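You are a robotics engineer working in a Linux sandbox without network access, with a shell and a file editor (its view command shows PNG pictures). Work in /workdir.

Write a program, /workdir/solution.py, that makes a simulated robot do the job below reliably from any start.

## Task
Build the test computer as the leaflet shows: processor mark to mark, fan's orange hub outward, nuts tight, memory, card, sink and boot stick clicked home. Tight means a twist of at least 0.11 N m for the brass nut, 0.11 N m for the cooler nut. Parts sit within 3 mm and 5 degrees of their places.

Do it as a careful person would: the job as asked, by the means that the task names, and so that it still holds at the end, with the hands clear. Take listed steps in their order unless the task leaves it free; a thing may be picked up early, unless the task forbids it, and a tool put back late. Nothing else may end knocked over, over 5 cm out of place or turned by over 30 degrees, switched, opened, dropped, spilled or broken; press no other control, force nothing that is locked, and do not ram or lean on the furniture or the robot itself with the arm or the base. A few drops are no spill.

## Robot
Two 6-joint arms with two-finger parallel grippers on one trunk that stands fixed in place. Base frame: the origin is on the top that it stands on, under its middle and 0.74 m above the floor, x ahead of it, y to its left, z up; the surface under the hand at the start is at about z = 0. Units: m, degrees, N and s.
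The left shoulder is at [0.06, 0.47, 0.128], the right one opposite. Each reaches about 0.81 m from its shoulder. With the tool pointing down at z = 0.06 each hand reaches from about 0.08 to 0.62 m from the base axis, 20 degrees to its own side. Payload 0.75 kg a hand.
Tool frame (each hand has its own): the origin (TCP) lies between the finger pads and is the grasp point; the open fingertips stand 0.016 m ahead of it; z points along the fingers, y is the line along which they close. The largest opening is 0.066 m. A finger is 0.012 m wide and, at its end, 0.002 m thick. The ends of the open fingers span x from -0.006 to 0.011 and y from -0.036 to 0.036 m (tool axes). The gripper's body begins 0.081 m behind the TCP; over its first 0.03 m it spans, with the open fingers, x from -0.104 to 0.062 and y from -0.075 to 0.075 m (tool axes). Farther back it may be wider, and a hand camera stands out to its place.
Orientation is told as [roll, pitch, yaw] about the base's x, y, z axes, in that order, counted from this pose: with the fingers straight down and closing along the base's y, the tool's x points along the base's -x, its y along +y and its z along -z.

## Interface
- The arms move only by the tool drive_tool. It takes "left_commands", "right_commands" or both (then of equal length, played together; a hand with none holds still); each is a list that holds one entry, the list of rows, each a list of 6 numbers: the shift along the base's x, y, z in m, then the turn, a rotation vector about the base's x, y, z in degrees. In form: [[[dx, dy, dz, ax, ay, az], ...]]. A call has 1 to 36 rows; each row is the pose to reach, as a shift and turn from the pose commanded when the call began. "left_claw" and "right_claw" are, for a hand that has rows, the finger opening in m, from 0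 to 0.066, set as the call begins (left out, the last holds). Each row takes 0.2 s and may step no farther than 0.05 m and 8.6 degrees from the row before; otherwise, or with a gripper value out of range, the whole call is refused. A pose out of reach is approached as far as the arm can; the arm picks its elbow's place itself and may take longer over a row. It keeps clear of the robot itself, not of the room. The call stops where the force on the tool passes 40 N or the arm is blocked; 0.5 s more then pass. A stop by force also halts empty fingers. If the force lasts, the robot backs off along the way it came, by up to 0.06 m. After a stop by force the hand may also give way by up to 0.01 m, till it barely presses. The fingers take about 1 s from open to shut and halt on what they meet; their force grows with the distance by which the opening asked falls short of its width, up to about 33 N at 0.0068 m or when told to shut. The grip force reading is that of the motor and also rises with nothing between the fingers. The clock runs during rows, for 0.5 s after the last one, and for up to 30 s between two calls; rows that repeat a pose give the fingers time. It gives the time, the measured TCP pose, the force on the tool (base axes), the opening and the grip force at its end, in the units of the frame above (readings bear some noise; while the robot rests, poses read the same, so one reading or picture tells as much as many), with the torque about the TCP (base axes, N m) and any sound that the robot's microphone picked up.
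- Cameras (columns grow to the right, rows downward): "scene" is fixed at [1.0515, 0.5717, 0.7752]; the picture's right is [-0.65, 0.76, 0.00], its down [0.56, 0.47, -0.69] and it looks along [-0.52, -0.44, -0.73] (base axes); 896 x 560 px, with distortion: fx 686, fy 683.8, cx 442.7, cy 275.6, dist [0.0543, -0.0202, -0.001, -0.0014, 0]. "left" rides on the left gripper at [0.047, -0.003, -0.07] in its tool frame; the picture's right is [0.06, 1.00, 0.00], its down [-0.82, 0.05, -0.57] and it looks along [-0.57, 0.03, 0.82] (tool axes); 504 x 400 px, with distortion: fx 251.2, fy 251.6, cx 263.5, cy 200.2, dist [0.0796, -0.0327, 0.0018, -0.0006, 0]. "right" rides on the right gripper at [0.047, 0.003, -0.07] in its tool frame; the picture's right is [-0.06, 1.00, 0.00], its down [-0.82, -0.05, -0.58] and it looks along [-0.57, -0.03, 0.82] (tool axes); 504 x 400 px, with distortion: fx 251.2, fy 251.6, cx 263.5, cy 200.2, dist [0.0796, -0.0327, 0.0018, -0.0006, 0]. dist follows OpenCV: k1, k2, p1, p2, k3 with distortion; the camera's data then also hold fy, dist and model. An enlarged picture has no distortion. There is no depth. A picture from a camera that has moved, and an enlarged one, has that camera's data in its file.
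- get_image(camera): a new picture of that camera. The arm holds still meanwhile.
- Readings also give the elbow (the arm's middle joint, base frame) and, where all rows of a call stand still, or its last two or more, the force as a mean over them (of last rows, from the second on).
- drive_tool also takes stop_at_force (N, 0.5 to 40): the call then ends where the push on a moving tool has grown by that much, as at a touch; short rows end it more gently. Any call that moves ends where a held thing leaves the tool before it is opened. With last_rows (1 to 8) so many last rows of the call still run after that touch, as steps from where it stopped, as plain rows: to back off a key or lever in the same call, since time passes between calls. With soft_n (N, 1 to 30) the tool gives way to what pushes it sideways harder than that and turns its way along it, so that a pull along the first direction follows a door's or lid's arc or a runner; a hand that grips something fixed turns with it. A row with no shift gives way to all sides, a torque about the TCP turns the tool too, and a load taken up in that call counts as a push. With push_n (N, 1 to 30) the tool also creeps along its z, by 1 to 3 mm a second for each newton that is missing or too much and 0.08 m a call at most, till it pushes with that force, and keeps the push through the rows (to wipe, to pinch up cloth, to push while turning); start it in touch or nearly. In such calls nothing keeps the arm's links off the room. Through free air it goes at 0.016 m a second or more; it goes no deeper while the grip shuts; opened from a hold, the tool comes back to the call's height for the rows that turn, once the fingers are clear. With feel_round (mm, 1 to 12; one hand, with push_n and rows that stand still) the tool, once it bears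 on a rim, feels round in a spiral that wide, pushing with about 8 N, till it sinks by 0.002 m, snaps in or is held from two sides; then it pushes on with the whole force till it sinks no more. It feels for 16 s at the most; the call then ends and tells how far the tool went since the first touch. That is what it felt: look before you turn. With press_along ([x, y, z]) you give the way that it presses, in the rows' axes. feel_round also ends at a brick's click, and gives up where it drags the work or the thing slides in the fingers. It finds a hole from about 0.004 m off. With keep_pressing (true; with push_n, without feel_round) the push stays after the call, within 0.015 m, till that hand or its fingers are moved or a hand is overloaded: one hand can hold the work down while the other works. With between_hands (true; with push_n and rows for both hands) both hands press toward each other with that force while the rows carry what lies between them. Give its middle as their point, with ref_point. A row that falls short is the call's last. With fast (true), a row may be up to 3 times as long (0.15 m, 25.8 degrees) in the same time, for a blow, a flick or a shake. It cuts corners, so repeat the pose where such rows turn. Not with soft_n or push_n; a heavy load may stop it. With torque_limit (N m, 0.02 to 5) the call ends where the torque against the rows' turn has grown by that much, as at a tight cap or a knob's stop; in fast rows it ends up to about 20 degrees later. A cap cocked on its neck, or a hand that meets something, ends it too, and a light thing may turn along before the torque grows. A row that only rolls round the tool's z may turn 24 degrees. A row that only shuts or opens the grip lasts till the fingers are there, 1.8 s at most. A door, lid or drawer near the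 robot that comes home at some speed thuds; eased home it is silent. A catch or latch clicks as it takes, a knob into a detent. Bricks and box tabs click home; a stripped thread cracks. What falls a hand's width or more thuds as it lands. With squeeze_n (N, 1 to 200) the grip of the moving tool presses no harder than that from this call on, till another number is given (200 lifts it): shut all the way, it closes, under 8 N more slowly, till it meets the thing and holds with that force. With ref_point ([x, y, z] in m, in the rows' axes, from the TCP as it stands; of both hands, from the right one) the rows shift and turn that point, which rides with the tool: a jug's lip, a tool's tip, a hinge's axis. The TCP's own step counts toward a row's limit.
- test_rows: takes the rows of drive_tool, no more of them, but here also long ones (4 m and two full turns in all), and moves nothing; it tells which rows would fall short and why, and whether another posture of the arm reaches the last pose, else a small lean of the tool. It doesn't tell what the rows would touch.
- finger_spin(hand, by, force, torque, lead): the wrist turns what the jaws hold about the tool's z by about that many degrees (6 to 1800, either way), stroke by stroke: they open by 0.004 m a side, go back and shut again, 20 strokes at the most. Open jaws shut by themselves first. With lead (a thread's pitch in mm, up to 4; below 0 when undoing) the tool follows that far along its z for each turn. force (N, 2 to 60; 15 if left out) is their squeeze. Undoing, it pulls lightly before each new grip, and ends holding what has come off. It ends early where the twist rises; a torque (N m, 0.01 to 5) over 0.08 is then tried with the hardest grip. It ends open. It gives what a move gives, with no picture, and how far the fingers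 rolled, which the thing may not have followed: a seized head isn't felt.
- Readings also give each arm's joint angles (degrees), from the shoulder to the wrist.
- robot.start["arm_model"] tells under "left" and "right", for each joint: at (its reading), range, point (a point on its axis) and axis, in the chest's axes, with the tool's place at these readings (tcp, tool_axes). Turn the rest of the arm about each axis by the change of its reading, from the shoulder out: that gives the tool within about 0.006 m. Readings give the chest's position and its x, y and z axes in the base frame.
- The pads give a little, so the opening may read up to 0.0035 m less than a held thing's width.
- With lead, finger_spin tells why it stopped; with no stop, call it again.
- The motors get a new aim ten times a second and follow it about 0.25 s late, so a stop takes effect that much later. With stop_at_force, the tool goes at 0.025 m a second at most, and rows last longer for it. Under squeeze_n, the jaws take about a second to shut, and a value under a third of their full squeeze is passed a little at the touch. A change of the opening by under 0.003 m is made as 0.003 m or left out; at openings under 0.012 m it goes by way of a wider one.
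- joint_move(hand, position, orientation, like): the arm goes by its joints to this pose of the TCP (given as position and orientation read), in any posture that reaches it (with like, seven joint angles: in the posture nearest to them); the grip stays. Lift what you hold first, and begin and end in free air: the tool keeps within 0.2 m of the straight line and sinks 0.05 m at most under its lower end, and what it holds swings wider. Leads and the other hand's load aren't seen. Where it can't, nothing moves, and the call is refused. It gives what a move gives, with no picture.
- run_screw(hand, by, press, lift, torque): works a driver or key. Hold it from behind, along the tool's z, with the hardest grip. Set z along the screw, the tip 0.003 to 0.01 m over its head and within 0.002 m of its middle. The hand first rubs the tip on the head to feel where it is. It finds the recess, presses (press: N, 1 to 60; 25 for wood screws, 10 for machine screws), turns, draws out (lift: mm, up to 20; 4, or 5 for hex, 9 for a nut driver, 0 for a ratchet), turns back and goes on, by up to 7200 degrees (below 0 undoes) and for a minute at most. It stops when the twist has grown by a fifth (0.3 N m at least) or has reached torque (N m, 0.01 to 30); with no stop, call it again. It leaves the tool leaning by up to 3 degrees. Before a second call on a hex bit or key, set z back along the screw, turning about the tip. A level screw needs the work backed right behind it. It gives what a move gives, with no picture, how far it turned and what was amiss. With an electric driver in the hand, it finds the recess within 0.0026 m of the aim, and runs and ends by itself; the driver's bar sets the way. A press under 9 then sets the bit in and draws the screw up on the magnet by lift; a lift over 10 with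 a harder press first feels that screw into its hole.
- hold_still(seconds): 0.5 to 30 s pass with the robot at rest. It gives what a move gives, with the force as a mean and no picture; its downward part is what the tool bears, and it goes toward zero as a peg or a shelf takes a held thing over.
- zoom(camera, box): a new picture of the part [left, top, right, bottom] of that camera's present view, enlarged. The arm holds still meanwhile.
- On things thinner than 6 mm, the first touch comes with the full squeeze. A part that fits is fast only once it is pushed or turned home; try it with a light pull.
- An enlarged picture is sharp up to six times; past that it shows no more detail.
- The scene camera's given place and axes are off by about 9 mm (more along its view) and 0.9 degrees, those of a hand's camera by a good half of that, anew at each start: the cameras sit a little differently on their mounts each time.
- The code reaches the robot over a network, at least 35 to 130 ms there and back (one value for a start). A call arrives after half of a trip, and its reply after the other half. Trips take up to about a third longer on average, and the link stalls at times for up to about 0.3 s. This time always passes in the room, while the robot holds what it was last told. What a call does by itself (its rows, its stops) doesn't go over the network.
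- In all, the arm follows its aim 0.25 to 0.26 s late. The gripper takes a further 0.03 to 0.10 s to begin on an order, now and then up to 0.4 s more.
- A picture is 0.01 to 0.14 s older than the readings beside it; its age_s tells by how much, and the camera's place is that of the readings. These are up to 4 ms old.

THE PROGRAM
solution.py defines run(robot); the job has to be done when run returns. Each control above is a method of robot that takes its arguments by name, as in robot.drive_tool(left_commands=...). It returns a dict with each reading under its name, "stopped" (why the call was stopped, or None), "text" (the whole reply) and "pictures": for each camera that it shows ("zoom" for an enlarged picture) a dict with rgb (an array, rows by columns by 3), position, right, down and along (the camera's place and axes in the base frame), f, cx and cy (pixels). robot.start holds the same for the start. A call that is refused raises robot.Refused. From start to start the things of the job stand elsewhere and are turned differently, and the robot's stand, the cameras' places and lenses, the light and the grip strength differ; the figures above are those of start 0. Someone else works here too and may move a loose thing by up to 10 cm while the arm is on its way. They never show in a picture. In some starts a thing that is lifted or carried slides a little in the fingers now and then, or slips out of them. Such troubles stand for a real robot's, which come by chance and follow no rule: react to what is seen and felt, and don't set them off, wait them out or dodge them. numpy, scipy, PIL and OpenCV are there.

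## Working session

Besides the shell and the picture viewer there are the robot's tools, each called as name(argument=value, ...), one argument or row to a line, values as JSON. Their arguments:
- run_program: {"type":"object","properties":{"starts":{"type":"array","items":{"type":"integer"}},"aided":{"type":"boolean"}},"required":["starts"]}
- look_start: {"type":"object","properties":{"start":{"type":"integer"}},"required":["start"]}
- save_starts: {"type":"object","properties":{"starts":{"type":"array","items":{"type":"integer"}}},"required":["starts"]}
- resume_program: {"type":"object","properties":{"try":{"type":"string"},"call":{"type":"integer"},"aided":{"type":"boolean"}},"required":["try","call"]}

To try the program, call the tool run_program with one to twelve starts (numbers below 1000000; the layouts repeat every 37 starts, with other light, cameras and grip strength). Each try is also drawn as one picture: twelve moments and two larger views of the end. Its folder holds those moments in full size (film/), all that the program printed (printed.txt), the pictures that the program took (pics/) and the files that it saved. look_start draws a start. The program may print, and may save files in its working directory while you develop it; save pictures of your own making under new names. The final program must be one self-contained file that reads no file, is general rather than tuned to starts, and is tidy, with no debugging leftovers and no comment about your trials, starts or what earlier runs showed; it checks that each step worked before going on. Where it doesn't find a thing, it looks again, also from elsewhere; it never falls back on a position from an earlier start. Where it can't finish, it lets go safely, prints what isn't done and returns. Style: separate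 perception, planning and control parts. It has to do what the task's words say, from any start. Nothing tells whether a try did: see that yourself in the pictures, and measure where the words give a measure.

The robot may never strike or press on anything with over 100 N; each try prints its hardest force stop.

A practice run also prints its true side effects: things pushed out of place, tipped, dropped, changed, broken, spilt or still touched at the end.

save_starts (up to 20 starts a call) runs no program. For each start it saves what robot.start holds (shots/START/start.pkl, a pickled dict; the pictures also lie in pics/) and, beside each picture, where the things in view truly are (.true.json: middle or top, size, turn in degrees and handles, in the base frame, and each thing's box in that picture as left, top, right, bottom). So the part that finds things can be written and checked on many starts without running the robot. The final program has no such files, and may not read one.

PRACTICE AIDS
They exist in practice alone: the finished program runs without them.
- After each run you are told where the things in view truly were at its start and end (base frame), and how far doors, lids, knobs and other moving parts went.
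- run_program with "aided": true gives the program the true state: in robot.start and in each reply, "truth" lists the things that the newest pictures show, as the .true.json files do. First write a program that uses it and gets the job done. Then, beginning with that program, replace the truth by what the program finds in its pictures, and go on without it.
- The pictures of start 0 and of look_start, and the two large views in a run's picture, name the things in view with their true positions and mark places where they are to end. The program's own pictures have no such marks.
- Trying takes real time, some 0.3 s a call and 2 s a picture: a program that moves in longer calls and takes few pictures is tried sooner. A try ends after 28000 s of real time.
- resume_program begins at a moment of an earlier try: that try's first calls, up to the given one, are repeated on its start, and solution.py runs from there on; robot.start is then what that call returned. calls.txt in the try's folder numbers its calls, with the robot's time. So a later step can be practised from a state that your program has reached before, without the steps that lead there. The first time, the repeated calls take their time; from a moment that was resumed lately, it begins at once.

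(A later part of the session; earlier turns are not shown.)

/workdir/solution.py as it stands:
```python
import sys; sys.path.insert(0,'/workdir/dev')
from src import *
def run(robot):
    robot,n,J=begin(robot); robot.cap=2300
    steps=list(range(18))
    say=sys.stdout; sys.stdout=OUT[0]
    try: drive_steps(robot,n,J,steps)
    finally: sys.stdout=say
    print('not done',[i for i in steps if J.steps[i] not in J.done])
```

```bash
cd /workdir; cat src/e_estimate.py src/f_eyes.py
```

```text
# ======================================================================================
# Perception: one joint estimate of where the arms, the cameras and the things truly are
# ======================================================================================


class Node:
    """A pose relative to a parent. Its error is a shift and a turn in its own axes."""

    def __init__(self, parent, local):
        self.parent, self.local, self.errors = parent, local, None

    @property
    def pose(self):
        return self.local if self.parent is None else self.parent.pose @ self.local

    def lineage(self):
        return [self] + (self.parent.lineage() if self.parent else [])

    def effect(self, centre):
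        """The shift at centre and the turn that each of its six errors causes."""
        place = self.pose
        axes = place[:3, :3]
        return np.block([[axes, np.cross(axes.T, centre - place[:3, 3]).T], [np.zeros((3, 3)), axes]])

    def correct(self, step):
        self.local = self.local @ pose(rot(step[3:]), step[:3])


class Linkage(Node):
    """An arm from the shoulder to the tool. Its errors are the offsets of the joints' readings."""

    def __init__(self, parent):
        super().__init__(parent, at())
        self.joints, self.offsets = np.zeros(6), np.zeros(6)

    def effect(self, centre):
        base = self.parent.pose
        return np.kron(np.eye(2), base[:3, :3]) @ self.posture.jacobian(carry(inverse(base), centre))

    def correct(self, step):
        self.offsets = self.offsets + step
        self.place(self.joints)

    def place(self, joints):
        self.joints, self.posture = joints, posture(joints + self.offsets)
        self.local = self.posture.tool


class Thing(Node):
    def __init__(self, name, shape, parent, local, kind=None):
        super().__init__(parent, local)
        self.name, self.shape, self.kind = name, shape, kind
        self.known, self.moved, self.holder, self.haunts = True, False, None, []

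    @property
    def body(self):
        return self.shape, self.pose

    @property
    def middle(self):
        return carry(self.pose, (self.shape.low + self.shape.high) / 2)


class Estimate:
    """A Kalman filter over the errors of a tree of nodes."""

    def __init__(self):
        self.nodes, self.covariance = [], np.zeros((0, 0))

    def add(self, node, doubt):
        node.errors = slice(len(self.covariance), len(self.covariance) + 6)
        self.nodes.append(node)
        self.covariance = np.pad(self.covariance, (0, 6))
        self.loosen(node, doubt)
        return node

    def loosen(self, node, doubt):
        self.covariance[node.errors, node.errors] += doubt

    def fade(self, node, share):
        self.covariance[node.errors] *= share
        self.covariance[:, node.errors] *= share

    def attach(self, node, parent, local, doubt):
        node.parent, node.local = parent, local
        self.fade(node, 0)
        self.loosen(node, doubt)

    def rows(self, node, reference, centre):
        rows = np.zeros((6, len(self.covariance)))
        for sign, end in ((1, node), (-1, reference)):
            for link in end.lineage():
                rows[:, link.errors] += sign * link.effect(centre)
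        return rows

    def doubt(self, node, reference, centre):
        """The covariance of one node's pose as seen from another."""
        rows = self.rows(node, reference, centre)
        return rows @ self.covariance @ rows.T + spread(0.02, 0.01)

    def update(self, node, reference, found):
        """Take in a fit of node that was made, under the present doubt, in pictures from reference."""
        rows = self.rows(node, reference, found.centre)
        cross = self.covariance @ rows.T
        prior = rows @ cross + spread(0.02, 0.01)
        information = np.linalg.solve(np.eye(6) + found.information @ spread(0.1, 0.06), found.information)
        errors = cross @ np.linalg.solve(prior, found.step)
        self.covariance -= cross @ np.linalg.solve(np.eye(6) + information @ prior, information) @ cross.T
        self.covariance = (self.covariance + self.covariance.T) / 2
        for each in self.nodes:
            each.correct(errors[each.errors])


def restated(doubt, axes, centre=np.zeros(3)):
    """A covariance about centre and along axes, both given in a node's frame, as one of the node's errors."""
    change = np.block([[axes, np.cross(axes.T, -centre).T], [np.zeros((3, 3)), axes]])
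    return change @ doubt @ change.T


class Arm:
    """What is believed about one arm, its hand and its camera."""
    WOBBLE = spread(0.7, 0.15)

    def __init__(self, name, estimate, stand, start):
        self.name, self.estimate, self.side = name, estimate, SIDES[name]
        self.nominal = shift(SHOULDER * [1, self.side, 1])
        self.shoulder = estimate.add(Node(stand, self.nominal), spread((3, 3, 1.5), (0.2, 0.2, 0.1)))
        self.linkage = estimate.add(Linkage(self.shoulder), np.diag(np.radians([1.2, 0.5, 0.6, 3, 1.3, 2.7]) ** 2))
        self.tool = estimate.add(Node(self.linkage, at()), self.WOBBLE)
        self.mount = inverse(read_tool(start, name)) @ camera_pose(start["pictures"][name])
        self.camera = estimate.add(Node(self.tool, self.mount), spread((4, 4, 6.5), 0.4))
        self.opening = WIDEST
        self.read(start)

    @property
    def joints(self):
        return self.linkage.joints

    def read(self, reply):
        self._move(read_joints(reply, self.name), read_tool(reply, self.name))
        self.opening = reply[self.name + "_opening"]

    def read_camera(self, picture):
        """The arm may creep on after a call, which the place of its camera shows. Tells by how much it has."""
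        before = self.tool.pose[:3, 3]
        self._move(self.joints, camera_pose(picture) @ inverse(self.mount))
        return np.linalg.norm(self.tool.pose[:3, 3] - before)

    def _move(self, joints, tool):
        """Take in new readings. What the joint offsets don't explain changes as the arm moves."""
        joints = refined(joints, inverse(self.nominal) @ tool)
        travel = np.linalg.norm(joints - self.joints)
        if travel > 0.1 * DEG:
            share = np.exp(-travel / (40 * DEG))
            self.estimate.fade(self.tool, share)
            self.estimate.loosen(self.tool, (1 - share ** 2) * self.WOBBLE + spread(0.1, 0.03))
            self.tool.local = between(at(), self.tool.local, share)
        self.linkage.place(joints)

    def joints_for(self, tools):
        """The joint readings at which the tool truly has these poses, and the arm's stretch there."""
        joints, stretch = solve(inverse(self.shoulder.pose) @ tools @ inverse(self.tool.local))
        return joints - self.linkage.offsets, stretch

    def links_at(self, joints):
        base = self.shoulder.pose
        upper, fore, tool = posture(joints + self.linkage.offsets).links
        return base @ upper, base @ fore, base @ tool @ self.tool.local

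    def bodies(self, joints=None):
        *links, tool = self.links_at(self.joints if joints is None else joints)
        return hand_bodies(tool, self.opening) + list(zip(LINKS, links))


class World:
    """The arms, the scene camera and the kit. The trays' place on the table is the frame of reference."""
    RESTING = spread((0.5, 0.5, 0.15), (0.4, 0.4, 0.7))

    def __init__(self, start):
        self.estimate = estimate = Estimate()
        self.table = estimate.add(Thing("trays", trays(), None, at()), spread(0, 0))
        self.stand = estimate.add(Node(self.table, at(-470)), spread((70, 70, 3), (0.2, 0.2, 2)))
        self.scene = estimate.add(Node(self.stand, camera_pose(start["pictures"]["scene"])), spread(9, 0.7))
        self.arms = {name: Arm(name, estimate, self.stand, start) for name in SIDES}
        self.things = [self.table]
        self.leaflet = self._add("leaflet", leaflet(), at())
        self.frame = self._add("frame", frame(), at(), doubt=spread((1, 1, 0.1), (0.05, 0.05, 0.4)))
        self.board = self._part("main board", BOARD, at(67, -320, 19.6))
        self.brass_nuts = [self._part("brass nut", BRASS_NUT) for _ in range(3)]
        self.cooler_nuts = [self._part("cooler nut", COOLER_NUT) for _ in range(2)]
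        self.coin = self._part("coin cell", COIN, at(147, 412, 4))
        self.sink = self._part("chipset sink", SINK)
        self.processor = self._part("processor", PROCESSOR, at(83, 235, 12))
        self.contact_frame = self._part("contact frame", CONTACT_FRAME, at(7, 240, 12))
        self.cooler = self._part("tower cooler", COOLER, at(-90, 375, 4))
        self.fan = self._part("fan", FAN, at(-90, 235, 4))
        self.memory = [self._part("memory stick", MEMORY, at(45, y, 4) @ pose(rot(X * -1.85 * DEG))) for y in (380, 418)]
        self.card = self._part("video card", CARD, at(-113, -340, 4))
        self.boot_stick = self._part("boot stick", BOOT_STICK, at(90, 348, 4))
        self.drives = [self._part("slim drive", DRIVE, at(10, y, 4)) for y in (300, 340)]

    def _add(self, name, shape, place, kind=None, doubt=RESTING):
        self.things.append(self.estimate.add(Thing(name, shape, self.table, place, kind), doubt))
        return self.things[-1]

    def _part(self, name, kind, holder=None):
        """A part that is first looked for in its holder on a tray, if it has one."""
        part = self._add(name, kind.shape, at(60, 320) if holder is None else holder, kind)
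        if holder is not None:
            part.holder, part.haunts = holder, [holder]
        part.known = holder is not None
        return part

    @property
    def parts(self):
        return [thing for thing in self.things if thing.kind]

    @property
    def unknown(self):
        return sorted((part for part in self.parts if not part.known), key=lambda part: -part.kind.size)

    def other(self, arm):
        return next(each for each in self.arms.values() if each is not arm)

    def holder(self, part):
        return next((arm for arm in self.arms.values() if part.parent is arm.tool), None)

    def family(self, root):
        """A node's things: itself and all that rides on it."""
        return [thing for thing in self.things if thing.known and root in thing.lineage()]

    def bodies(self, without=()):
        return [thing.body for thing in self.things if thing.known and thing not in without]

    def obstacles(self, without=()):
        """What the arms keep clear of, the table first."""
        return self.bodies(without) + [(BEHIND_LEAFLET, self.leaflet.pose)]


@dataclass(eq=False)
class Seat:
    """Where a part is to end, relative to the thing that takes it."""
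    base: Thing
    local: np.ndarray

    @property
    def pose(self):
        return self.base.pose @ self.local
# ======================================================================================
# Perception: taking pictures and finding the things in them
# ======================================================================================

JOSTLED = spread((0.5, 0.5, 0.05), (0.02, 0.02, 0.2))
SHOVED = spread((45, 45, 0.05), (0.02, 0.02, 8))
ASTRAY = spread((3, 3, 2), (4, 4, 6))
TUMBLED = spread((4, 4, 4), (9, 9, 10))
TILTS = np.array([0 * X] + [rot(Z * turn * DEG) @ X * tilt * DEG for tilt in (8, 18, 30, 45) for turn in range(0, 360, 45)])
BENCH_LOW, BENCH_HIGH = np.array([-0.33, -0.56]), np.array([0.22, 0.56])


def first_look(robot):
    """The readings and the pictures once the arms have come to rest."""
    readings = robot.hold_still(seconds=2)
    return {**readings, "pictures": {name: robot.get_image(camera=name)["pictures"][name] for name in ("scene", *SIDES)}}


class Eyes:
    """Takes pictures and lets them correct the estimate."""

    def __init__(self, robot, world, start):
        self.robot, self.world, self.estimate = robot, world, world.estimate
        cameras = {"scene": world.scene, **{name: arm.camera for name, arm in world.arms.items()}}
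        self.plain = {name: View(start["pictures"][name], camera) for name, camera in cameras.items()}

    def view(self, name, points=None, closest=6.0):
        """A picture from the scene camera or a hand's, enlarged on some points if they are given."""
        plain = self.plain[name]
        size, middle = plain.size, plain.size / 2
        if points is not None:
            plain.pose = plain.camera.pose
            pixels = plain.project(points)[0]
            size = plain.size * np.clip(1.1 * (np.ptp(pixels, axis=0) / plain.size).max(), 1 / closest, 1)
            middle = np.clip((pixels.min(axis=0) + pixels.max(axis=0)) / 2, size / 2, plain.size - size / 2)
        box = np.round(np.r_[middle - size / 2, middle + size / 2]).astype(int).tolist()
        for _ in range(3):
            picture = self.robot.zoom(camera=name, box=box)["pictures"]["zoom"]
            crept = 0 if name == "scene" else self.world.arms[name].read_camera(picture)
            note("crept", crept / MM) if crept > 0.6 * MM else None
            if crept < 1.2 * MM:
                break
        return View(picture, plain.camera)

    def close_up(self, name, shape, places, margin=0.025):
        corners = np.concatenate([carry(place, shape.corners) for place in places])
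        return self.view(name, np.concatenate([corners + margin * way for way in (X, -X, Y, -Y)]))

    def occluders(self, view, things):
        bodies = self.world.bodies(things) + [(PLINTH, arm.shoulder.pose) for arm in self.world.arms.values()]
        for arm in self.world.arms.values():
            own = view.camera is arm.camera
            bodies += hand_bodies(arm.tool.pose, arm.opening)[:4] if own else arm.bodies()
        return bodies

    def match(self, view, root, things, effort=1):
        view.pose = view.camera.pose
        trace = tracer(view, [thing.body for thing in things], self.occluders(view, things))
        points = trace(at(), 8, 100).points
        centre = points.mean(axis=0) if len(points) else root.pose[:3, 3]
        return fit(view, trace, centre, self.estimate.doubt(root, view.camera, centre), effort)

    def measure(self, view, root, things=None, slack=None, effort=1, least=0.45):
        """Fit things that hang together with root, which may have moved by slack. Tells whether they were seen."""
        things = self.world.family(root) if things is None else things
        if slack is not None:
            self.estimate.loosen(root, slack)
        found = self.match(view, root, things, effort)
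        seen = found.count >= 25 and found.support >= least and found.surprise < 7
        note("measure", view, root, things, found, seen)
        if seen:
            self.estimate.update(root, view.camera, found)
        elif slack is not None:
            self.estimate.loosen(root, -slack)
        view.pose = view.camera.pose
        return seen

    def measure_fingers(self, view, arm, effort=1):
        """Learn where the camera sits on the hand from the fingers in its picture."""
        view.pose, centre = arm.camera.pose, arm.tool.pose[:3, 3]
        found = fit(view, finger_tracer(view, arm.tool.pose, arm.opening), centre,
                    self.estimate.doubt(arm.tool, arm.camera, centre), effort)
        note("fingers", view, arm.tool, [], found, found.support > 0.6)
        if found.support > 0.6:
            found.information /= 4
            self.estimate.update(arm.tool, arm.camera, found)
        return found.support > 0.6

    def fixtures(self, without=()):
        """The trays and what stands untouched in their holders."""
        world = self.world
        return [world.table] + [thing for thing in world.things[2:]
                                if thing.known and thing.parent is world.table and thing not in without and not thing.moved]

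    def bearings(self, view, base, part):
        """Fit what is round a part's place on a base. Tells whether that was seen."""
        world = self.world
        if base is world.table:
            return self.measure(view, base, self.fixtures([part]))
        on_frame = [thing for thing in world.family(world.frame) if thing is not part]
        on_board = [thing for thing in on_frame if world.board in thing.lineage()]
        seen = bool(on_board) and self.measure(view, world.board, on_board)
        if base is world.frame:
            self.estimate.loosen(world.board, JOSTLED * bool(on_board))
            seen |= self.measure(view, base, [thing for thing in on_frame if thing not in on_board])
        return seen

    def inspect(self, camera, part, base, slack=None, places=(), effort=1, least=0.45):
        """One picture of a part, of other places for it and of what is round them. Tells what of it was seen."""
        view = self.close_up(camera, part.shape, (part.pose, *places), 0.025 if effort < 5 else 0.06)
        placed = base is not None and self.bearings(view, base, part)
        return placed, self.measure(view, part, slack=slack, effort=effort, least=least)

    def find_frame(self):
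        """Find the frame anew in the scene camera's view, even if it has been moved."""
        frame = self.world.frame
        view = self.close_up("scene", frame.shape, [frame.pose], 0.06)
        return any(self.measure(view, frame, slack=slack, effort=effort, least=0.5) for slack, effort in ((16 * JOSTLED, 3), (SHOVED, 12)))

    def confirm(self, camera, part, slack=World.RESTING):
        """Whether a part that no hand holds is seen about where it is thought to be."""
        self.estimate.loosen(self.world.frame, JOSTLED)
        return self.inspect(camera, part, part.parent, slack)[1] or self.inspect(camera, part, part.parent, ASTRAY, effort=3)[1]

    def guesses(self, clues, part, near, reach, fallen):
        """Poses that a view suggests for a part within reach of a point. Fallen parts may lie any way."""
        kind, spacing = part.kind, np.clip(part.kind.size / 3.5, 3.5 * MM, 12 * MM)
        spots = np.array(list(product(*map(np.arange, BENCH_LOW, BENCH_HIGH, [spacing] * 2))))
        spots = spots[np.linalg.norm(spots - near[:2], axis=1) < reach]
        attitudes = [axes for axes in kind.attitudes if fallen or not kind.stands or axes[2, 2] > 0.99]
        relief = Relief(self.world.bodies([part]), BENCH_LOW, BENCH_HIGH)
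        found = likely_places(clues, relief, part.shape, attitudes, TILTS if fallen else TILTS[:1], spots, 10 if fallen else 6)
        doubt = spread(np.array([0.7, 0.7, 0]) * spacing / MM + Z * (2.5 if fallen else 1), (8, 8, 10) if fallen else (1, 1, 10))
        return found + [place for place in part.haunts if np.linalg.norm(place[:2, 3] - near[:2]) < reach + kind.size], doubt

    def spot(self, camera, view, parts, near, reach, fallen=False, ruled_out=()):
        """Look in a view for parts whose places aren't known, but not at points that have been ruled out."""
        clues = parts and Clues(view, self.occluders(view, []))
        for part in parts:
            last = part.pose
            guesses, doubt = self.guesses(clues, part, near, reach, fallen)
            guesses = [place for place in guesses if all(
                np.linalg.norm(carry(place, part.kind.middle) - point) > 0.012 for point in ruled_out)]
            if self.pick_out(camera, clues, part, guesses, doubt):
                part.known, part.moved = True, part.moved or np.abs(part.pose - last)[:3, 3].max() > 3 * MM
                clues.explain(part.body)
            else:
                part.local = last

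    def sight_of(self, camera, part):
        """A picture of where a part seems to lie, with the camera's place put right by the things round it."""
        view = self.close_up(camera, part.shape, [part.pose], 0.045)
        self.measure(view, self.world.table, self.fixtures([part]))
        self.measure(view, self.world.frame, slack=JOSTLED)
        return Clues(view, self.occluders(view, [part]))

    def locate(self, part, sights):
        """Settle from several pictures how a part lies. Tells whether they bear it out."""
        guesses = [part.pose]
        for sight in sights[:2]:
            guesses += self.guesses(sight, part, part.middle, 0.015 + 0.3 * part.kind.size, True)[0][:6]
        best = max((fit_in_all(sights, part.shape, place, TUMBLED) for place in guesses), key=attrgetter("merit"))
        flipped = [best.place @ turn_about(axis * np.pi, part.kind.middle) for axis in (X, Y, Z)]
        best = max([best] + [fit_in_all(sights, part.shape, place, TUMBLED) for place in flipped if part.kind.size > 0.04],
                   key=lambda found: found.merit - 0.01 * (found is not best))
        place = part.kind.righted(best.place)
        note("locate", part.name, len(guesses), best.support, best.colours, best.witnesses, dd(at(), place))
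        self.estimate.attach(part, self.world.table, place, restated(best.doubt + spread(0.7, 0.5), place[:3, :3].T, part.kind.middle))
        return best.support + 0.06 * np.clip(best.colours, 0, 1) > 0.52 and best.colours > -0.7 and best.witnesses >= 2

    def pick_out(self, camera, clues, part, guesses, doubt):
        """Fit a part at each guessed pose, and try the best fits in a picture of their own."""
        def put(place, share):
            self.estimate.attach(part, self.world.table, place, restated(doubt * share, place[:3, :3].T, part.kind.middle))

        fits, rivals = [], {other.shape for other in self.world.parts if other.kind.size == part.kind.size}
        for guess in guesses:
            put(guess, 1)
            found = self.match(clues.view, part, [part], 2)
            place = found.change @ guess
            colours = {shape: clues.score(shape, place[:3, :3], place[None, :3, 3])[0] for shape in rivals}
            note("guess", part.name, np.round(place[:3, 3] / MM), found.support, found.count, colours[part.shape], max(colours.values())) if found.support > 0.45 else None
            coloured = max(colours, key=colours.get) is part.shape and colours[part.shape] > (0.5 if found.count < 150 else -1)
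            in_view = clues.view.inside(clues.view.project(carry(place, part.shape.corners))[0]).mean() > 0.7
            if found.count >= 10 and found.support > 0.52 and coloured and in_view:
                fits.append((found.support + 0.1 * colours[part.shape], place))
        for _, place in sorted(fits, key=lambda entry: -entry[0])[:3]:
            put(place, 0.2)
            if self.measure(self.close_up(camera, part.shape, [place], 0.015), part, [part], effort=2, least=0.52):
                return True
        return False

    def tell_apart(self, camera, part):
        """Turn a part into that one of its look-alike poses whose colours suit a picture. Tells whether the picture settles it."""
        view = self.close_up(camera, part.shape, [part.pose], 0.03)
        self.measure(view, part, slack=World.RESTING)
        scores, count = Clues(view, self.occluders(view, [part])).contest(part.shape, [part.pose @ turn for turn in part.kind.twins])
        second, best = np.sort(scores)[-2:]
        note("twins", part.name, camera, scores, count)
        settled = count > 25 and best - second > 0.6 * count / len(scores) * 2
        if settled and scores.argmax():
            self.estimate.attach(part, part.parent, part.local @ part.kind.twins[scores.argmax()], 4 * World.RESTING)
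        return settled
```

```bash
cd /workdir; cat dev/src.py; cat lg; cat dev/steps.py; cat dev/dry.py; cat dev/ed.py; sed -n 95,112p src/b_models.py
```

```text
import glob,os,sys,time,pickle,json
for f in sorted(glob.glob('/workdir/src/*.py')): exec(compile(open(f).read(),f,'exec'))
from lib import load_pic, save
np.set_printoptions(precision=2,suppress=True,linewidth=190)
def start(n): return pickle.load(open(f'/workdir/shots/{n}/start.pkl','rb'))
def tile(ims,cols):
    h=max(i.shape[0] for i in ims); w=max(i.shape[1] for i in ims); rows=-(-len(ims)//cols)
    out=np.zeros((h*rows,w*cols,3),np.uint8)
    for k,i in enumerate(ims): out[k//cols*h:k//cols*h+i.shape[0],k%cols*w:k%cols*w+i.shape[1]]=i
    return out
def draw(v,bodies,others=[],col=(255,0,255),im=None,spacing=5):
    im=v.rgb.copy() if im is None else im
    o=outline(v,bodies,others,spacing,limit=20000)
    for p in v.project(o.points)[0]: cv2.circle(im,(int(round(p[0]*16)),int(round(p[1]*16))),8,col,-1,cv2.LINE_AA,4)
    return im
def wire(v,bodies,col=(0,255,0),im=None):
    im=v.rgb.copy() if im is None else im
    for sh,T in bodies:
        for s in sh.solids:
            p,d=v.project(carry(T,s.corners*MM))
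            if d.min()>.01: cv2.polylines(im,[cv2.convexHull((p*16).astype(np.int32))],True,col,1,cv2.LINE_AA,4)
    return im
DEBUG=False; NOTED=[]; EYES=[None]; OUT=[sys.stdout]; REC=[None]
def log(*a): print(*([f'[{REC[0].n} {REC[0].t:.0f}]'] if REC[0] else []),*[np.round(x,2) if isinstance(x,(float,np.floating)) else x for x in a],file=OUT[0],flush=True)
def note(kind,*a):
    """dev log: writes a line and, for fits, keeps an overlay"""
    if kind in('measure','fingers'):
        v,root,things,F,seen=a; cam=getattr(v.camera,'label','?'); k=len(NOTED); NOTED.append(1)
        log(f'   #{k} {cam} {getattr(root,"name","fingers")}: {"ok" if seen else "NO"} s={F.support:.2f} n={F.count} z={F.surprise:.1f}',np.round(F.step[:3]/MM,1),np.round(F.step[3:]/DEG,1))
        if things and REC[0]:
            keep=v.pose; v.pose=inverse(F.change)@keep
            im=draw(v,[t.body for t in things],[(s,inverse(F.change)@T) for s,T in EYES[0].occluders(v,things)],spacing=6); v.pose=keep
            cv2.imwrite(f'ov/{k:03d}.jpg',im[...,::-1],[1,85])
    else: log(kind,*a)
class TimeUp(BaseException): pass
class Rec:
    cap=1e9
    def __init__(s,robot):
        s.r=robot; s.start=robot.start; s.Refused=robot.Refused; s.n=0; s.t=robot.start['t']; REC[0]=s; OUT[0]=open('log.txt','w'); os.makedirs('ov',exist_ok=True)
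        s.f=open('log.pkl','wb'); pickle.dump(('start',{},robot.start),s.f); s.snap=None
    def __getattr__(s,n):
        def f(**k):
            if s.t>s.cap: raise TimeUp()
            S=s.snap() if s.snap and n=='zoom' else None
            r=getattr(s.r,n)(**k); s.n+=1; s.t=r.get('t',s.t); rr=dict(r); rr['pictures']={c:{**p,'rgb':cv2.imencode('.jpg',p['rgb'],[1,95])[1]} for c,p in (r.get('pictures') or {}).items()}; rr['snap']=S
            pickle.dump((n,k,rr),s.f); s.f.flush()
            if r.get('stopped'): log('   STOPPED',r['stopped'])
            extra=[l for l in r['text'].split('\n') if not l.startswith(('t:','left_','right_','chest','left joints','right joints'))]
            if extra and n not in('zoom','get_image'): log('   TEXT',' | '.join(extra)[:300])
            return r
        return f
def loadlog(run,decode=True):
    L=[]
    with open(f'/workdir/runs/{run}/log.pkl','rb') as f:
        try:
            while 1: L.append(pickle.load(f))
        except EOFError: pass
    if len(L)==1: L=L[0]
    for n,k,r in L[1:]:
        for p in r['pictures'].values():
            if decode: p['rgb']=cv2.imdecode(p['rgb'],1)
    return L
def ovs(run,ks,cols=3,name='ov'):
    ims=[cv2.imread(f'/workdir/runs/{run}/ov/{k:03d}.jpg')[...,::-1] for k in ks]
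    ims=[np.ascontiguousarray(i[:,130:-130] if i.shape[1]>600 else cv2.resize(i,(636,500),interpolation=cv2.INTER_CUBIC)) for i in ims]
    for i,k in zip(ims,ks): cv2.putText(i,str(k),(5,20),0,.7,(255,255,0),2)
    save(tile(ims,cols),name)
def label(w,eyes):
    w.scene.label='scene'; EYES[0]=eyes
    for h,a in w.arms.items(): a.camera.label=h
def dump(w,hands,name='state.pkl'):
    """picklable snapshot of the estimate"""
    idx={id(n):i for i,n in enumerate(w.estimate.nodes)}
    S=dict(cov=w.estimate.covariance.copy(),nodes=[{k:(idx.get(id(v)) if k=='parent' else v) for k,v in vars(n).items() if k in('parent','local','joints','offsets','known','moved','haunts')} for n in w.estimate.nodes],
           hands={x.name:{k:v for k,v in vars(x).items() if k in('learnt','unsure','load','held_width','command','exact')} for x in hands.values()},open={h:a.opening for h,a in w.arms.items()},mount={h:a.mount for h,a in w.arms.items()})
    if name: pickle.dump(S,open(name,'wb'))
    return pickle.loads(pickle.dumps(S))
def restore(w,hands,S):
    w.estimate.covariance=S['cov'].copy()
    for n,d in zip(w.estimate.nodes,S['nodes']):
        for k,v in d.items(): setattr(n,k,(None if v is None else w.estimate.nodes[v]) if k=='parent' else v)
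        if 'joints' in d: n.place(n.joints)
    for x in hands.values(): vars(x).update(S['hands'][x.name])
    for h,a in w.arms.items(): a.opening=S['open'][h]; a.mount=S.get('mount',{}).get(h,a.mount)

def from_truth(w,n):
    """dev only: put scattered parts where the saved truth has them"""
    T=json.load(open(f'/workdir/shots/{n%37}/pics/000_scene.true.json'))['things']; F=next(t for t in T if t['name']=='test frame')
    lay=inverse(at(F['centre'][0]*1e3,F['centre'][1]*1e3,0,F['yaw']-90))
    for nm,parts in(('cooler fan',[w.fan]),('tower cooler',[w.cooler]),('chipset sink',[w.sink]),('brass nut',w.brass_nuts),('cooler nut',w.cooler_nuts)):
        for t,p in zip([t for t in T if t['name']==nm],parts):
            P=lay@at(t['centre'][0]*1e3,t['centre'][1]*1e3,t['foot_top_z'][0]*1e3,0 if 'nut' in nm else t['yaw']-90)
            if np.linalg.norm(P[:2,3]-p.local[:2,3])>.008 and nm!='tower cooler' or np.linalg.norm(P[:2,3]-p.local[:2,3])>.02: p.local=P; p.moved=True; w.estimate.loosen(p,spread((1.5,1.5,.3),(.3,.3,1)))
def begin(robot):
    """dev: wrap the robot"""
    robot=Rec(robot); n=int(os.getcwd().split('start')[-1])
    J=Job(robot,first_look(robot)); label(J.world,J.eyes); robot.snap=lambda:dump(J.world,J.skills.hands,None)
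    return robot,n,J
def dd(a,b): return np.round(np.r_[difference(a,b)]/np.repeat([MM,DEG],3),1)

def sabotage(J,part,height,side=(0,0),tilt=(0,0)):
    """dev: let a part fall once, shortly after it is taken, to exercise the recovery"""
    S=J.skills; real=S.take; done=[]
    def take(p,stance):
        real(p,stance)
        if (p is part or p.name==part) and not done:
            done.append(1); hand=S.hands[stance.arm]
            T=shift(np.r_[side,height-30]*MM)@turn_about(np.r_[tilt,0]*DEG,p.middle)@hand.tool
            if height>30: hand.slide(raised((height-30)*MM)(hand.tool))
            hand.slide(T); log('DROP',p.name,dd(at(),p.pose))
            hand.play([hand.command],hand.held_width+(0.012 if any(tilt) else 0.005)); hand.play([hand.command],0)
    S.take=take
def drive_steps(robot,n,J,steps,go_on=True):
    import traceback,resource
    try:
        try: J.survey()
        except Exception as e: log('FAILED survey',traceback.format_exc()[-900:]); print('survey',repr(e)); return
        for i in steps:
            log('=====',i,J.steps[i].title)
            try: J.carry_out(J.steps[i])
            except Exception as e:
                log('FAILED',traceback.format_exc()[-900:]); print(i,repr(e))
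                try: J.finish()
                except Exception: log('FAILED finish',traceback.format_exc()[-700:]); return
                if i==0: return
        log('===== end'); J.finish()
    except TimeUp: log('TIME UP'); print('time up')
    finally: log('RSS',resource.getrusage(0).ru_maxrss//1024,'cpu',time.process_time())

def offline(run,i=None,decode=False):
    """dev: a Job in the state of a logged zoom call"""
    L=loadlog(run,decode) if isinstance(run,str) else run
    class R: start=L[0][2]
    J=Job(R,R.start); label(J.world,J.eyes)
    if i is not None:
        while L[i][2].get('snap') is None: i+=1
        restore(J.world,J.skills.hands,L[i][2]['snap'])
    return L,J,J.world
def logged_view(L,w,i):
    n,k,r=L[i]; p=dict(r['pictures']['zoom'])
    if p['rgb'].ndim<3: p['rgb']=cv2.imdecode(p['rgb'],1)
    return View(p,w.scene if k['camera']=='scene' else w.arms[k['camera']].camera)
def raws(run,idx,cols=3,name='t',size=(504,396)):
    L=loadlog(run,False) if isinstance(run,str) else run; ims=[]
    for i in idx:
        p=L[i][2]['pictures'].get('zoom')
        if p is None: continue
        im=cv2.imdecode(p['rgb'],1)
        if im.shape[1]>600: im=im[:,90:-90]
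        im=cv2.resize(im,size); cv2.putText(im,str(i),(5,20),0,.7,(255,255,0),2); ims.append(im)
    save(tile(ims,cols),name)
#!/bin/bash
# lg RUN [pattern-from] [n]: filtered log
grep -v -E '#|crept|guess|haul|stroke |travel|stops so far|^.[0-9]+ [0-9]+. (lower|push|at grasp|sight) ' runs/$1/log.txt | sed -e 's/np.True_/T/g; s/np.False_/F/g; s/  */ /g' | cut -c1-170
import re,sys,glob
run=sys.argv[1]
for d in sorted(glob.glob(f'/workdir/runs/{run}_start*')):
    L=open(d+'/log.txt').read().split('\n'); marks=[(-1,0)]; tr={}; last=0
    for l in L:
        m=re.match(r'\[(\d+) (\d+)\] (.*)',l)
        if not m: continue
        last=int(m[2])
        if m[3].startswith('=====') and 'end' not in m[3]: marks.append((int(m[3].split()[1]),last))
        if m[3].startswith('TROUBLE'): tr[marks[-1][0]]=tr.get(marks[-1][0],0)+1
    ts=[t for _,t in marks]+[last]
    print(d[-3:],' '.join(f'{i}:{b-a}'+('!'*tr.get(i,0)) for (i,a),b in zip(marks,ts[1:])),[l for l in L if 'RSS' in l][-1].split(']')[1])
"""kinematic dry run of the whole job: perfect arms, no pictures"""
import src,resource
from src import *
def dry(n,upto=18,quiet=True,prep=None,first=0):
    S=start(n)
    class R: start=S
    J=Job(R,S); w=J.world; sk=J.skills
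    T=json.load(open(f'/workdir/shots/{n%37}/pics/000_scene.true.json'))['things']; F=next(t for t in T if t['name']=='test frame')
    w.stand.local=inverse(at(F['centre'][0]*1e3,F['centre'][1]*1e3,0,F['yaw']-90))
    from_truth(w,n)
    for p in w.parts:
        if p.local[2,3]==0 and abs(p.local[0,3]-.06)<1e-6:
            p.local=next(at(x,y,4) for x,y in[(145,222),(145,259),(145,296),(145,333),(145,370),(90,300),(110,420)] if all(np.linalg.norm(q.local[:2,3]-np.array([x,y])*MM)>.025 for q in w.parts if q is not p))
        p.known=True
    def search(s,p,r): raise Missing('search')
    Skills.search=search
    msgs=[]
    def note_(kind,*a):
        if kind in('ROUTE','travel','STROKE','TROUBLE','SWING'): msgs.append((kind,)+a)
    src.note=note_
    def put(h,j,claw=None):
        h.arm.linkage.place(np.array(j))
        if claw is not None: h.arm.opening=claw if claw>0 else getattr(h,'want',0)
        return True
    Hand.follow=lambda h,wp,claw=None,**k: put(h,wp[-1],claw)
    Hand.nudge=lambda h,t,*a,**k: put(h,h.arm.joints_for(t)[0])
    Hand.play=lambda h,c,claw=None,**k: put(h,h.arm.joints,claw)
    Hand._jump=lambda h,c: True
    Hand.haul=lambda h,t: h.nudge(t)
    Hand.heard_click=True
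    if not hasattr(Skills,'grip0'): Skills.grip0=Skills.grip
    def grip(s,hand,part,stance): hand.want=stance.width; Skills.grip0(s,hand,part,stance); hand.want=0
    Skills.grip=grip
    def stroke(s,hand,nut,stance,angle,late): put(hand,hand.arm.joints_for(s.arc(nut,stance,angle))[0][-1],stance.width); return 0.3*late
    Skills.stroke=stroke
    Skills.examine=lambda s,p:True
    E=J.eyes; E.inspect=lambda *a,**k:(True,True); E.confirm=E.measure=E.tell_apart=E.find_frame=E.view=lambda *a,**k:True
    for a in w.arms.values(): sk.rest(a)
    d=plan_drag(w)
    if d: sk.drag_frame(*d)
    out=[]
    for i,step in enumerate(J.steps[:upto]):
        if i<first:
            p=next(p for p in step.parts if p not in J.seated); p.parent,p.local=step.seat.base,step.seat.local; J.seated[p]=step.seat; continue
        if prep and i==first: prep(J)
        t=time.process_time(); msgs.clear()
        try: J.carry_out(step)
        except Trouble as e: msgs.append(('FAIL',str(e)))
        r='+'.join(''.join(f'{a}{c}' for a,c,_ in m[2])+('a' if m[3] else '') for m in msgs if m[0]=='ROUTE')
        tr=[round(m[3]) for m in msgs if m[0]=='travel' and m[3]>2]
        out.append(f'{i}:{r} {time.process_time()-t:.0f}s'+(f' T{tr}' if tr else '')+''.join(f' !!{m[1]}' for m in msgs if m[0] in('TROUBLE','FAIL'))[:150])
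    return J,out
if __name__=='__main__':
    for n in map(int,sys.argv[1:]):
        J,out=dry(n); print(n,' | '.join(out),'RSS',resource.getrusage(0).ru_maxrss//1024,flush=True)
def sub(f,a,b,n=1):
    f='/workdir/src/'+f if not f.startswith('/') else f
    s=open(f).read(); assert s.count(a)>=1,(f,a); assert n!=1 or s.count(a)==1,(f,a,s.count(a)); open(f,'w').write(s.replace(a,b))
def cut(f,a,b,new):
    """replace from the start of a up to (not including) b"""
    f='/workdir/src/'+f; s=open(f).read(); assert s.count(a)==1,(f,a,s.count(a)); i=s.index(a); j=len(s) if b is None else s.index(b,i+1); open(f,'w').write(s[:i]+new+s[j:])
              box((-58, -48), (-64.2, -30.2), (0, 8.3), WHITE), box((-34.5, 45), (90, 113.6), (0, 31), (160, 160, 160)),
              box(about(20, 19), about(0, 19), (0, 2.7), (80, 80, 82)), box(about(20, 16), about(0, 16), (0, 2.75), BRASS),
              box(about(79, 10), about(45, 15), (0, 1.15), (90, 90, 92))]
    solids += [spot(x, y, 2.85, 0.02, BLACK, 1.4) for x, y in ((-81.3, -82.9), (-81.3, 82.9), (84.2, 82.9))]
    solids += [box(about(-28, 4), about(11 * index, 4), (0, 4.4), (70, 70, 72)) for index in range(-3, 4)]
    solids += [rod((12 + 11 * index, 82), 3.2, (0, 7.8), STEEL, sides=12) for index in range(-3, 4)]
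    solids += brackets((20, 0), (22.25, 22.25), (11.3, 11.3), 3, 4.7, BLACK)
    solids += brackets((79, 45), (14.4, 20.4), (6.5, 12.5), 2.2, 5, WHITE)
    solids += pocket((-80, 20), (3.85, 47.7), (0, 9.3), 2.9, 1.2, WHITE)
    solids += pocket((83, -45.5), (4.3, 8.3), (0, 11.3), 1.8, 0.9, (150, 155, 170), (30, 40, 120))
    solids += pocket((83, -5), (4.1, 12.5), (0, 10.1), 2.2, 0.9, BLACK)
    for centre in COOLER_STUDS:
        solids += [rod(centre, 4.45, (0, 15), BLACK), stud(*centre, 15, 25.3)]
    for index, centre in enumerate(MEMORY_SLOTS):
        solids += pocket(centre, (69.5, 3.6), (0, 7.2), 2.65, 1.1, BLACK if index % 2 else WHITE)
        solids += [box(about(centre[0] + end, 1.8), about(centre[1], 2.9), (0, 11), WHITE) for end in (-71.2, 71.2)]
    return Shape(solids)
```

```bash
cd /workdir; ./py dev/steps.py 016; cat dev/times.py; cat runs/016_start150/calls.txt | awk '{print $2}' | sort | uniq -c | sort -rn | head; head -5 runs/016_start150/calls.txt; ls runs/016_start150; df -h /workdir | tail -1
```

```text
148 -1:73 0:39 1:314! 2:316! 3:52 4:46 5:123! 6:93 7:168! 8:281 9:726!!!!!!!! 10:65 11:9  RSS 483 cpu 811.37
149 -1:128 0:36 1:329 2:252 3:63 4:70 5:72 6:81 7:65 8:284 9:313 10:79 11:97 12:92 13:124 14:203 15:12  RSS 585 cpu 294.03
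150 -1:62 0:38 1:213 2:210 3:32 4:39 5:27 6:31 7:35 8:274 9:304 10:74 11:93 12:81 13:69 14:182 15:64 16:27 17:49  RSS 350 cpu 156.34
151 -1:82 0:2231!!!!  RSS 426 cpu 2020.69
152 -1:69 0:35 1:389 2:262 3:51 4:55 5:63 6:92 7:68 8:267 9:400 10:71 11:104 12:96 13:34 14:206 15:41  RSS 351 cpu 231.6
153 -1:67 0:32 1:229 2:238 3:56 4:85 5:74 6:87 7:69 8:273 9:314 10:75 11:98 12:86 13:35 14:484!!  RSS 386 cpu 243.16
154 -1:66 0:41 1:257 2:242 3:52 4:45 5:82 6:86 7:64 8:259 9:529 10:131! 11:447!!!!  RSS 454 cpu 307.05
155 -1:68 0:35 1:312! 2:237 3:55 4:75 5:63 6:93 7:62 8:262 9:358 10:62 11:96 12:540!!!!!!!  RSS 452 cpu 677.85
158 -1:37 0:26 1:229 2:250 3:57 4:49 5:78 6:82 7:65 8:267 9:336 10:68 11:97 12:86 13:40 14:200 15:61 16:35 17:35  RSS 362 cpu 188.09
162 -1:198 0:35 1:246 2:253 3:54 4:55 5:64 6:95 7:65 8:472!!!!!!!! 9:668!!!!!!!! 10:71 11:25  RSS 604 cpu 1014.46
164 -1:102 0:25 1:230 2:249 3:71! 4:54 5:64 6:85 7:72 8:248 9:323 10:82 11:93 12:90 13:31 14:286 15:57 16:108! 17:33  RSS 351 cpu 254.43
166 -1:65 0:28 1:381!!!!!!!! 2:242 3:49 4:53 5:67 6:89 7:65 8:270 9:314 10:88 11:95 12:89 13:38 14:201 15:61 16:44 17:37  RSS 434 cpu 361.5
from src import *
import collections
L=loadlog(sys.argv[1],False); t=0; T=collections.Counter(); N=collections.Counter()
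for n,k,r in L[1:]:
    dt=r.get('t',t)-t; t+=dt
    key=n
    if n=='drive_tool':
        h='left' if 'left_commands' in k else 'right'; rows=len(k[h+'_commands'][0]); claw=k.get(h+'_claw')
        key=f'drive {"1" if rows==1 else "<8" if rows<8 else "<20" if rows<20 else "long"} {"shut" if claw==0 else "claw" if claw else ""}'
    T[key]+=dt; N[key]+=1
for k in T: print(k,N[k],round(T[k]),round(T[k]/N[k],2))
      2 73.3
      2 292.4
      2 153.1
      2 1522.5
      2 1369.8
      1 998.9
      1 997.5
      1 992.1
      1 990.9
      1 990.1
1 2.6 s hold_still
2 2.7 s get_image
3 2.8 s get_image
4 2.9 s get_image
5 7.1 s drive_tool
calls.txt
film
film.png
log.pkl
log.txt
ov
pics
printed.txt
solution.py
/dev/vda        252G  6.6G   75G   9% /
```

```bash
cd /workdir; grep -n -A45 '===== 1 ' runs/016_start150/log.txt | grep -v '#' | cut -c1-150 | head -40; grep -E 'stroke |TWIST|STROKE' runs/016_start150/log.txt | cut -c1-110 | head -48
```

```text
117:[85 100] ===== 1 brass nut on the board
118-[85 100] ROUTE brass nut [('l', 3, 38), ('l', 5, 38)] False
119-[88 117] crept 1.34
122-[93 121] at grasp 0.66 False [ 0.3  -0.03  0.34] [ 0.91  0.19 -1.4 ]
123-[94 122] grip brass nut 14.8 15.7 32.3
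124-[96 123] crept 1.13
126-[96 123] taken [-0.79 -0.8  -4.4 ] 14.8 [ 0.3  0.  -0.5  0.3  0.8 -0.5]
127-[98 128] crept 1.08
134-[99 128] sight [1 1 1 1] [ 1.4 -0.1 21.2  0.8 -0.3  0.6]
135-[101 129] crept 1.8
142-[103 129] sight [1 1 1 1] [ 0.8 -0.6 11.3  0.4 -0.1  1.5]
143-[106 133] enter 0 0.8
144-[107 134] lower 2.2 2 [0. 0.] 0.0 [-0.  -1.9  8.1 -0.3 -0.   1.2] [-5.87  9.34  6.57]
145-[108 135] lower 6.6 3 [1.3 0. ] 1.0 [ 0.8 -1.8  8.1 -0.2  0.   1.6] [ 0.08 -1.9   1.5 ]
146-[109 136] lower 6.58 3 [1.3 0. ] 2.5 [ 2.2 -1.6  8.1 -0.1 -0.3  1.8] [-0.13 -2.3   2.8 ]
147-[110 136] lower 6.56 3 [-1.3 -0. ] 1.0 [ 0.6 -1.4  8.1 -0.2 -0.2  0.9] [-1.1   2.51  3.69]
148-[111 137] lower 6.59 3 [-1.3 -0. ] 2.5 [-1.2  0.7  4.6  0.4  0.   0.4] [0.11 3.4  3.1 ]
149-[112 138] lower 3.7 4 [0. 0.] 0.0 [-1.2  0.7  4.5  0.4 -0.   0.2] [-5.29  8.14  8.07]
150-[116 141] crept 1.5
157-[118 141] REVIEW brass nut [np.True_, False] True 4.2 4.56 [ 0.1  0.   4.6 -0.1 -0.1  0.6]
158-[118 141] STROKE right 180.0 0.12
159-[121 153] crept 0.77
[118 141] STROKE right 180.0 0.12
[127 163] stroke 3.85 0.09 [ 3.86  6.87 -3.59] 14.8
[129 174] stroke 3.5 0.1 [ 2.63  3.48 -0.89] 14.8
[131 186] stroke 3.15 0.11 [4.43 4.17 0.42] 14.8
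[133 196] stroke 2.8 0.06 [ 4.65  6.87 -0.28] 14.8
[135 208] stroke 2.45 0.06 [ 5.66  8.16 -0.78] 14.8
[137 219] stroke 2.1 0.05 [ 4.76  7.07 -2.28] 14.8
[140 230] stroke 1.75 0.06 [ 3.84  5.77 -1.59] 14.8
[142 242] stroke 1.4 0.05 [ 3.64  5.28 -1.89] 14.8
[144 253] stroke 1.05 0.09 [ 4.45  6.57 -0.98] 14.4
[146 264] stroke 0.7 0.09 [ 4.44  4.27 -2.48] 14.4
[148 275] stroke 0.35 0.12 [ 5.25  6.27 -2.28] 14.4
[150 287] stroke 0.0 0.09 [ 5.66  8.16 -2.08] 14.4
[153 299] stroke -0.35 0.24 [ 3.03  2.48 -3.79] 14.8
[155 310] stroke -0.7 0.18 [ 4.34  3.87 -2.88] 14.8
[157 313] TWIST True 0.06 23.7 [0.03 0.03 0.06 0.03 0.18 0.12]
[190 346] STROKE left 150.0 7.46
[209 369] stroke 3.91 0.1 [-8.37  4.35 -0.84] 14.8
[211 379] stroke 3.62 0.11 [-9.36  6.56 -0.14] 14.8
[213 389] stroke 3.33 0.09 [-9.36  5.96 -0.54] 14.8
[215 399] stroke 3.03 0.04 [-9.46  5.76 -0.35] 14.4
[217 409] stroke 2.74 0.06 [-8.27  5.45 -0.04] 14.4
[219 419] stroke 2.45 0.11 [-11.06   7.07   0.05] 14.4
[222 430] stroke 2.16 0.08 [-9.76  6.56  0.95] 14.4
[224 440] stroke 1.87 0.09 [-11.94   9.07  -0.36] 14.4
[226 449] stroke 1.58 0.09 [-9.76  6.36 -0.75] 14.4
[228 459] stroke 1.28 0.09 [-10.45   8.27   0.75] 14.4
[230 469] stroke 0.99 0.08 [-11.75   7.87   0.54] 14.4
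[232 479] stroke 0.7 0.11 [-10.95   7.97  -0.25] 14.4
[235 490] stroke 0.41 0.03 [-9.95  7.16 -0.95] 14.4
[237 500] stroke 0.12 0.05 [-9.75  7.66 -0.25] 14.4
[239 511] stroke -0.17 0.18 [-7.57  6.05  0.76] 14.8
[241 521] stroke -0.47 0.17 [-10.76   7.77   0.75] 14.8
[243 523] TWIST True 0.09 23.7 [-0.01  0.02 -0.06 -0.04  0.09  0.08]
[440 717] STROKE left 90.0 30.17
[449 731] stroke 4.03 0.13 [-6.38  4.04  0.06] 14.8
[451 738] stroke 3.85 0.14 [-2.79  1.82  0.28] 14.4
[453 746] stroke 3.68 0.12 [-8.57  4.85  0.15] 14.4
[455 753] stroke 3.5 0.12 [-6.97  3.34 -1.34] 14.4
[457 760] stroke 3.33 0.13 [-5.88  3.53  0.06] 14.4
[459 767] stroke 3.15 0.12 [-7.67  4.04 -0.65] 14.4
[462 774] stroke 2.98 0.13 [-6.88  3.84  0.06] 14.4
[464 781] stroke 2.8 0.14 [-7.77  3.95 -0.45] 14.4
[466 788] stroke 2.63 0.12 [-7.28  2.54 -0.14] 14.4
[468 796] stroke 2.45 0.14 [-7.58  3.34  0.06] 14.4
[470 803] stroke 2.28 0.11 [-7.67  5.24  0.85] 14.4
[472 810] stroke 2.1 0.18 [-6.48  3.14  0.26] 14.4
[475 817] stroke 1.93 0.11 [-7.57  4.84 -0.64] 14.4
```

```bash
cd /workdir; for d in runs/016_start*; do s=$(stat -c %Y $d/solution.py); a=$(stat -c %Y $d/ov/000.jpg); e=$(stat -c %Y $d/log.txt); echo $d $((e-a)) $(tail -1 $d/calls.txt) $(grep -c zoom $d/calls.txt); done; ./py dev/times.py 016_start158
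```

```text
runs/016_start148 9553 1283 2305.1 s drive_tool 421
runs/016_start149 10771 1295 2300.3 s joint_move 316
runs/016_start150 9472 1119 1904.2 s drive_tool 268
runs/016_start151 8110 367 2313.3 s drive_tool 186
runs/016_start152 10735 1222 2302.8 s drive_tool 261
runs/016_start153 10978 1338 2301.9 s drive_tool 325
runs/016_start154 11807 1542 2300.9 s joint_move 302
runs/016_start155 10211 1268 2317.8 s drive_tool 373
runs/016_start158 9896 1229 2098.5 s drive_tool 275
runs/016_start162 8984 1148 2301.2 s drive_tool 353
runs/016_start164 11106 1497 2302.6 s joint_move 363
runs/016_start166 9996 1354 2275.7 s drive_tool 347
hold_still 1 3 2.6
get_image 3 0 0.0
drive <20  42 217 5.18
joint_move 434 441 1.02
zoom 275 0 0.0
drive <20 claw 134 390 2.91
drive 1 shut 28 30 1.07
drive <8  64 87 1.36
drive 1 claw 37 47 1.26
drive long  29 217 7.47
drive <8 claw 1 3 3.3
drive long shut 30 168 5.6
drive long claw 31 173 5.59
drive <20 shut 119 321 2.7
drive <8 shut 1 2 2.1
```

```bash
cd /workdir; awk '/===== 9/,/===== 10/' runs/016_start148/log.txt | grep -E 'cooler nut|TROUBLE|ROUTE|locate' | grep -v guess | cut -c1-130 | head -40
```

```text
[926 1505] ===== 9 cooler nut
[926 1505] ROUTE cooler nut [('l', 8, 37), ('l', 7, 37), ('r', 3, 30), ('r', 3, 30)] False
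[929 1529]    #344 left cooler nut: ok s=0.77 n=192 z=0.8 [-0.4  0.1  0.2] [ 0.2 -0.2  0.4]
[936 1535] grip cooler nut 14.6 15.7 33.1
[938 1537]    #345 left cooler nut: ok s=0.86 n=162 z=0.8 [-0.2  0.6 -0.1] [-0.1 -0.1  0.1]
[941 1541]    #347 left cooler nut: ok s=0.85 n=149 z=0.2 [-0.   0.1  0. ] [ 0.1  0.  -0. ]
[949 1549] ROUTE cooler nut [('r', 3, 38), ('r', 3, 38)] False
[952 1558]    #349 right cooler nut: ok s=0.53 n=142 z=1.4 [0.3 1.2 0.4] [-0.4  0.  -0.3]
[960 1563]    #351 right cooler nut: ok s=0.53 n=140 z=0.5 [-0.2  0.2  0.2] [-0.1  0.  -0.3]
[968 1570] grip cooler nut 14.8 15.7 32.7
[971 1572]    #352 right cooler nut: ok s=0.59 n=144 z=0.9 [-0.2 -0.4 -0.3] [-0.8  0.6 -0. ]
[973 1575]    #354 right cooler nut: ok s=0.51 n=135 z=0.4 [ 0.  -0.1  0.1] [ 0.3  0.  -0.1]
[974 1575]    #356 scene cooler nut: NO s=0.00 n=0 z=0.0 [0. 0. 0.] [0. 0. 0.]
[976 1576]    #358 right cooler nut: ok s=0.51 n=132 z=0.4 [ 0.  -0.1 -0. ] [0.3 0.  0. ]
[977 1576]    #360 scene cooler nut: NO s=0.00 n=0 z=0.0 [0. 0. 0.] [0. 0. 0.]
[990 1588]    #362 right cooler nut: ok s=0.64 n=116 z=0.7 [-0.2 -0.7  0.2] [ 0.4  0.  -0.4]
[991 1588]    #364 scene cooler nut: NO s=0.00 n=0 z=0.0 [0. 0. 0.] [0. 0. 0.]
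[991 1588] REVIEW cooler nut [np.True_, False] True 4.2 4.41 [-0.2 -0.6  4.4  0.4  0.  -0.3]
[995 1594]    #366 right cooler nut: NO s=0.39 n=162 z=0.9 [-0.3 -0.5 -0. ] [ 0. -0.  0.]
[996 1594]    #368 right cooler nut: NO s=0.42 n=162 z=1.1 [-0.2 -0.6 -0.1] [-2.7 -2.3  2.6]
cooler nut: the cooler nut isn't where it was
[996 1594] TROUBLE Missing("the cooler nut isn't where it was") 
[1006 1619]    #372 right cooler nut: NO s=0.29 n=139 z=1.1 [-1.1  0.1  0.2] [-0.5  0.4  2.6]
[1007 1619]    #373 right cooler nut: NO s=0.10 n=90 z=1.6 [-0.9  1.6 -0.5] [-0.2 -1.2  0.5]
[1011 1632]    #375 right cooler nut: NO s=0.48 n=184 z=0.9 [-0.1 -0.4 -0.6] [ 2.1 -0.  -2.4]
[1012 1632]    #376 right cooler nut: NO s=0.45 n=192 z=1.0 [ 0.  -0.2 -0.3] [-0.2 -1.3  3.9]
[1013 1632]    #377 right cooler nut: NO s=0.15 n=189 z=0.8 [ 0.  -0.6 -0.3] [ 0.1 -1.5  1.9]
[1017 1646]    #379 right cooler nut: ok s=0.53 n=174 z=0.7 [ 0.  -0.1 -0.2] [-0.4  0.5 -2.9]
[1022 1669] locate cooler nut 5 0.83 -0.17 2 [  -5.6 -109.4   47.3   -0.    -0.1   30.6]
[1025 1680]    #387 right cooler nut: NO s=0.40 n=162 z=0.7 [ 0.4 -0.3 -0. ] [0. 0. 0.]
[1026 1680]    #389 right cooler nut: NO s=0.41 n=164 z=0.8 [ 0.7 -0.1  0.2] [-1.5 -1.4  3.3]
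cooler nut: the cooler nut isn't where it was
[1026 1680] TROUBLE Missing("the cooler nut isn't where it was") 
[1036 1703]    #393 right cooler nut: NO s=0.27 n=106 z=1.0 [-1.1  0.4 -0. ] [-0.1  0.3 -1. ]
[1037 1703]    #394 right cooler nut: NO s=0.31 n=140 z=3.4 [3.6 1.2 1.5] [-2.2  2.7 -1.1]
[1041 1716]    #396 right cooler nut: NO s=0.27 n=119 z=2.4 [-1.4 -0.3 -0.2] [ 0.8 -0.2 -9.2]
[1042 1716]    #397 right cooler nut: NO s=0.47 n=192 z=1.0 [-0.3 -0.2 -0.5] [-0.4 -0.6  3.5]
[1043 1716]    #398 right cooler nut: NO s=0.46 n=190 z=0.9 [-0.5 -0.6 -0.3] [ 0.4 -1.  -2.5]
[1047 1728]    #400 right cooler nut: ok s=0.52 n=181 z=0.7 [-0.2 -0.1 -0. ] [-1.1  0.  -2.8]
[1052 1748] locate cooler nut 8 0.78 -0.07 2 [  -5.9 -109.5   47.4   -0.3    0.    45. ]
```

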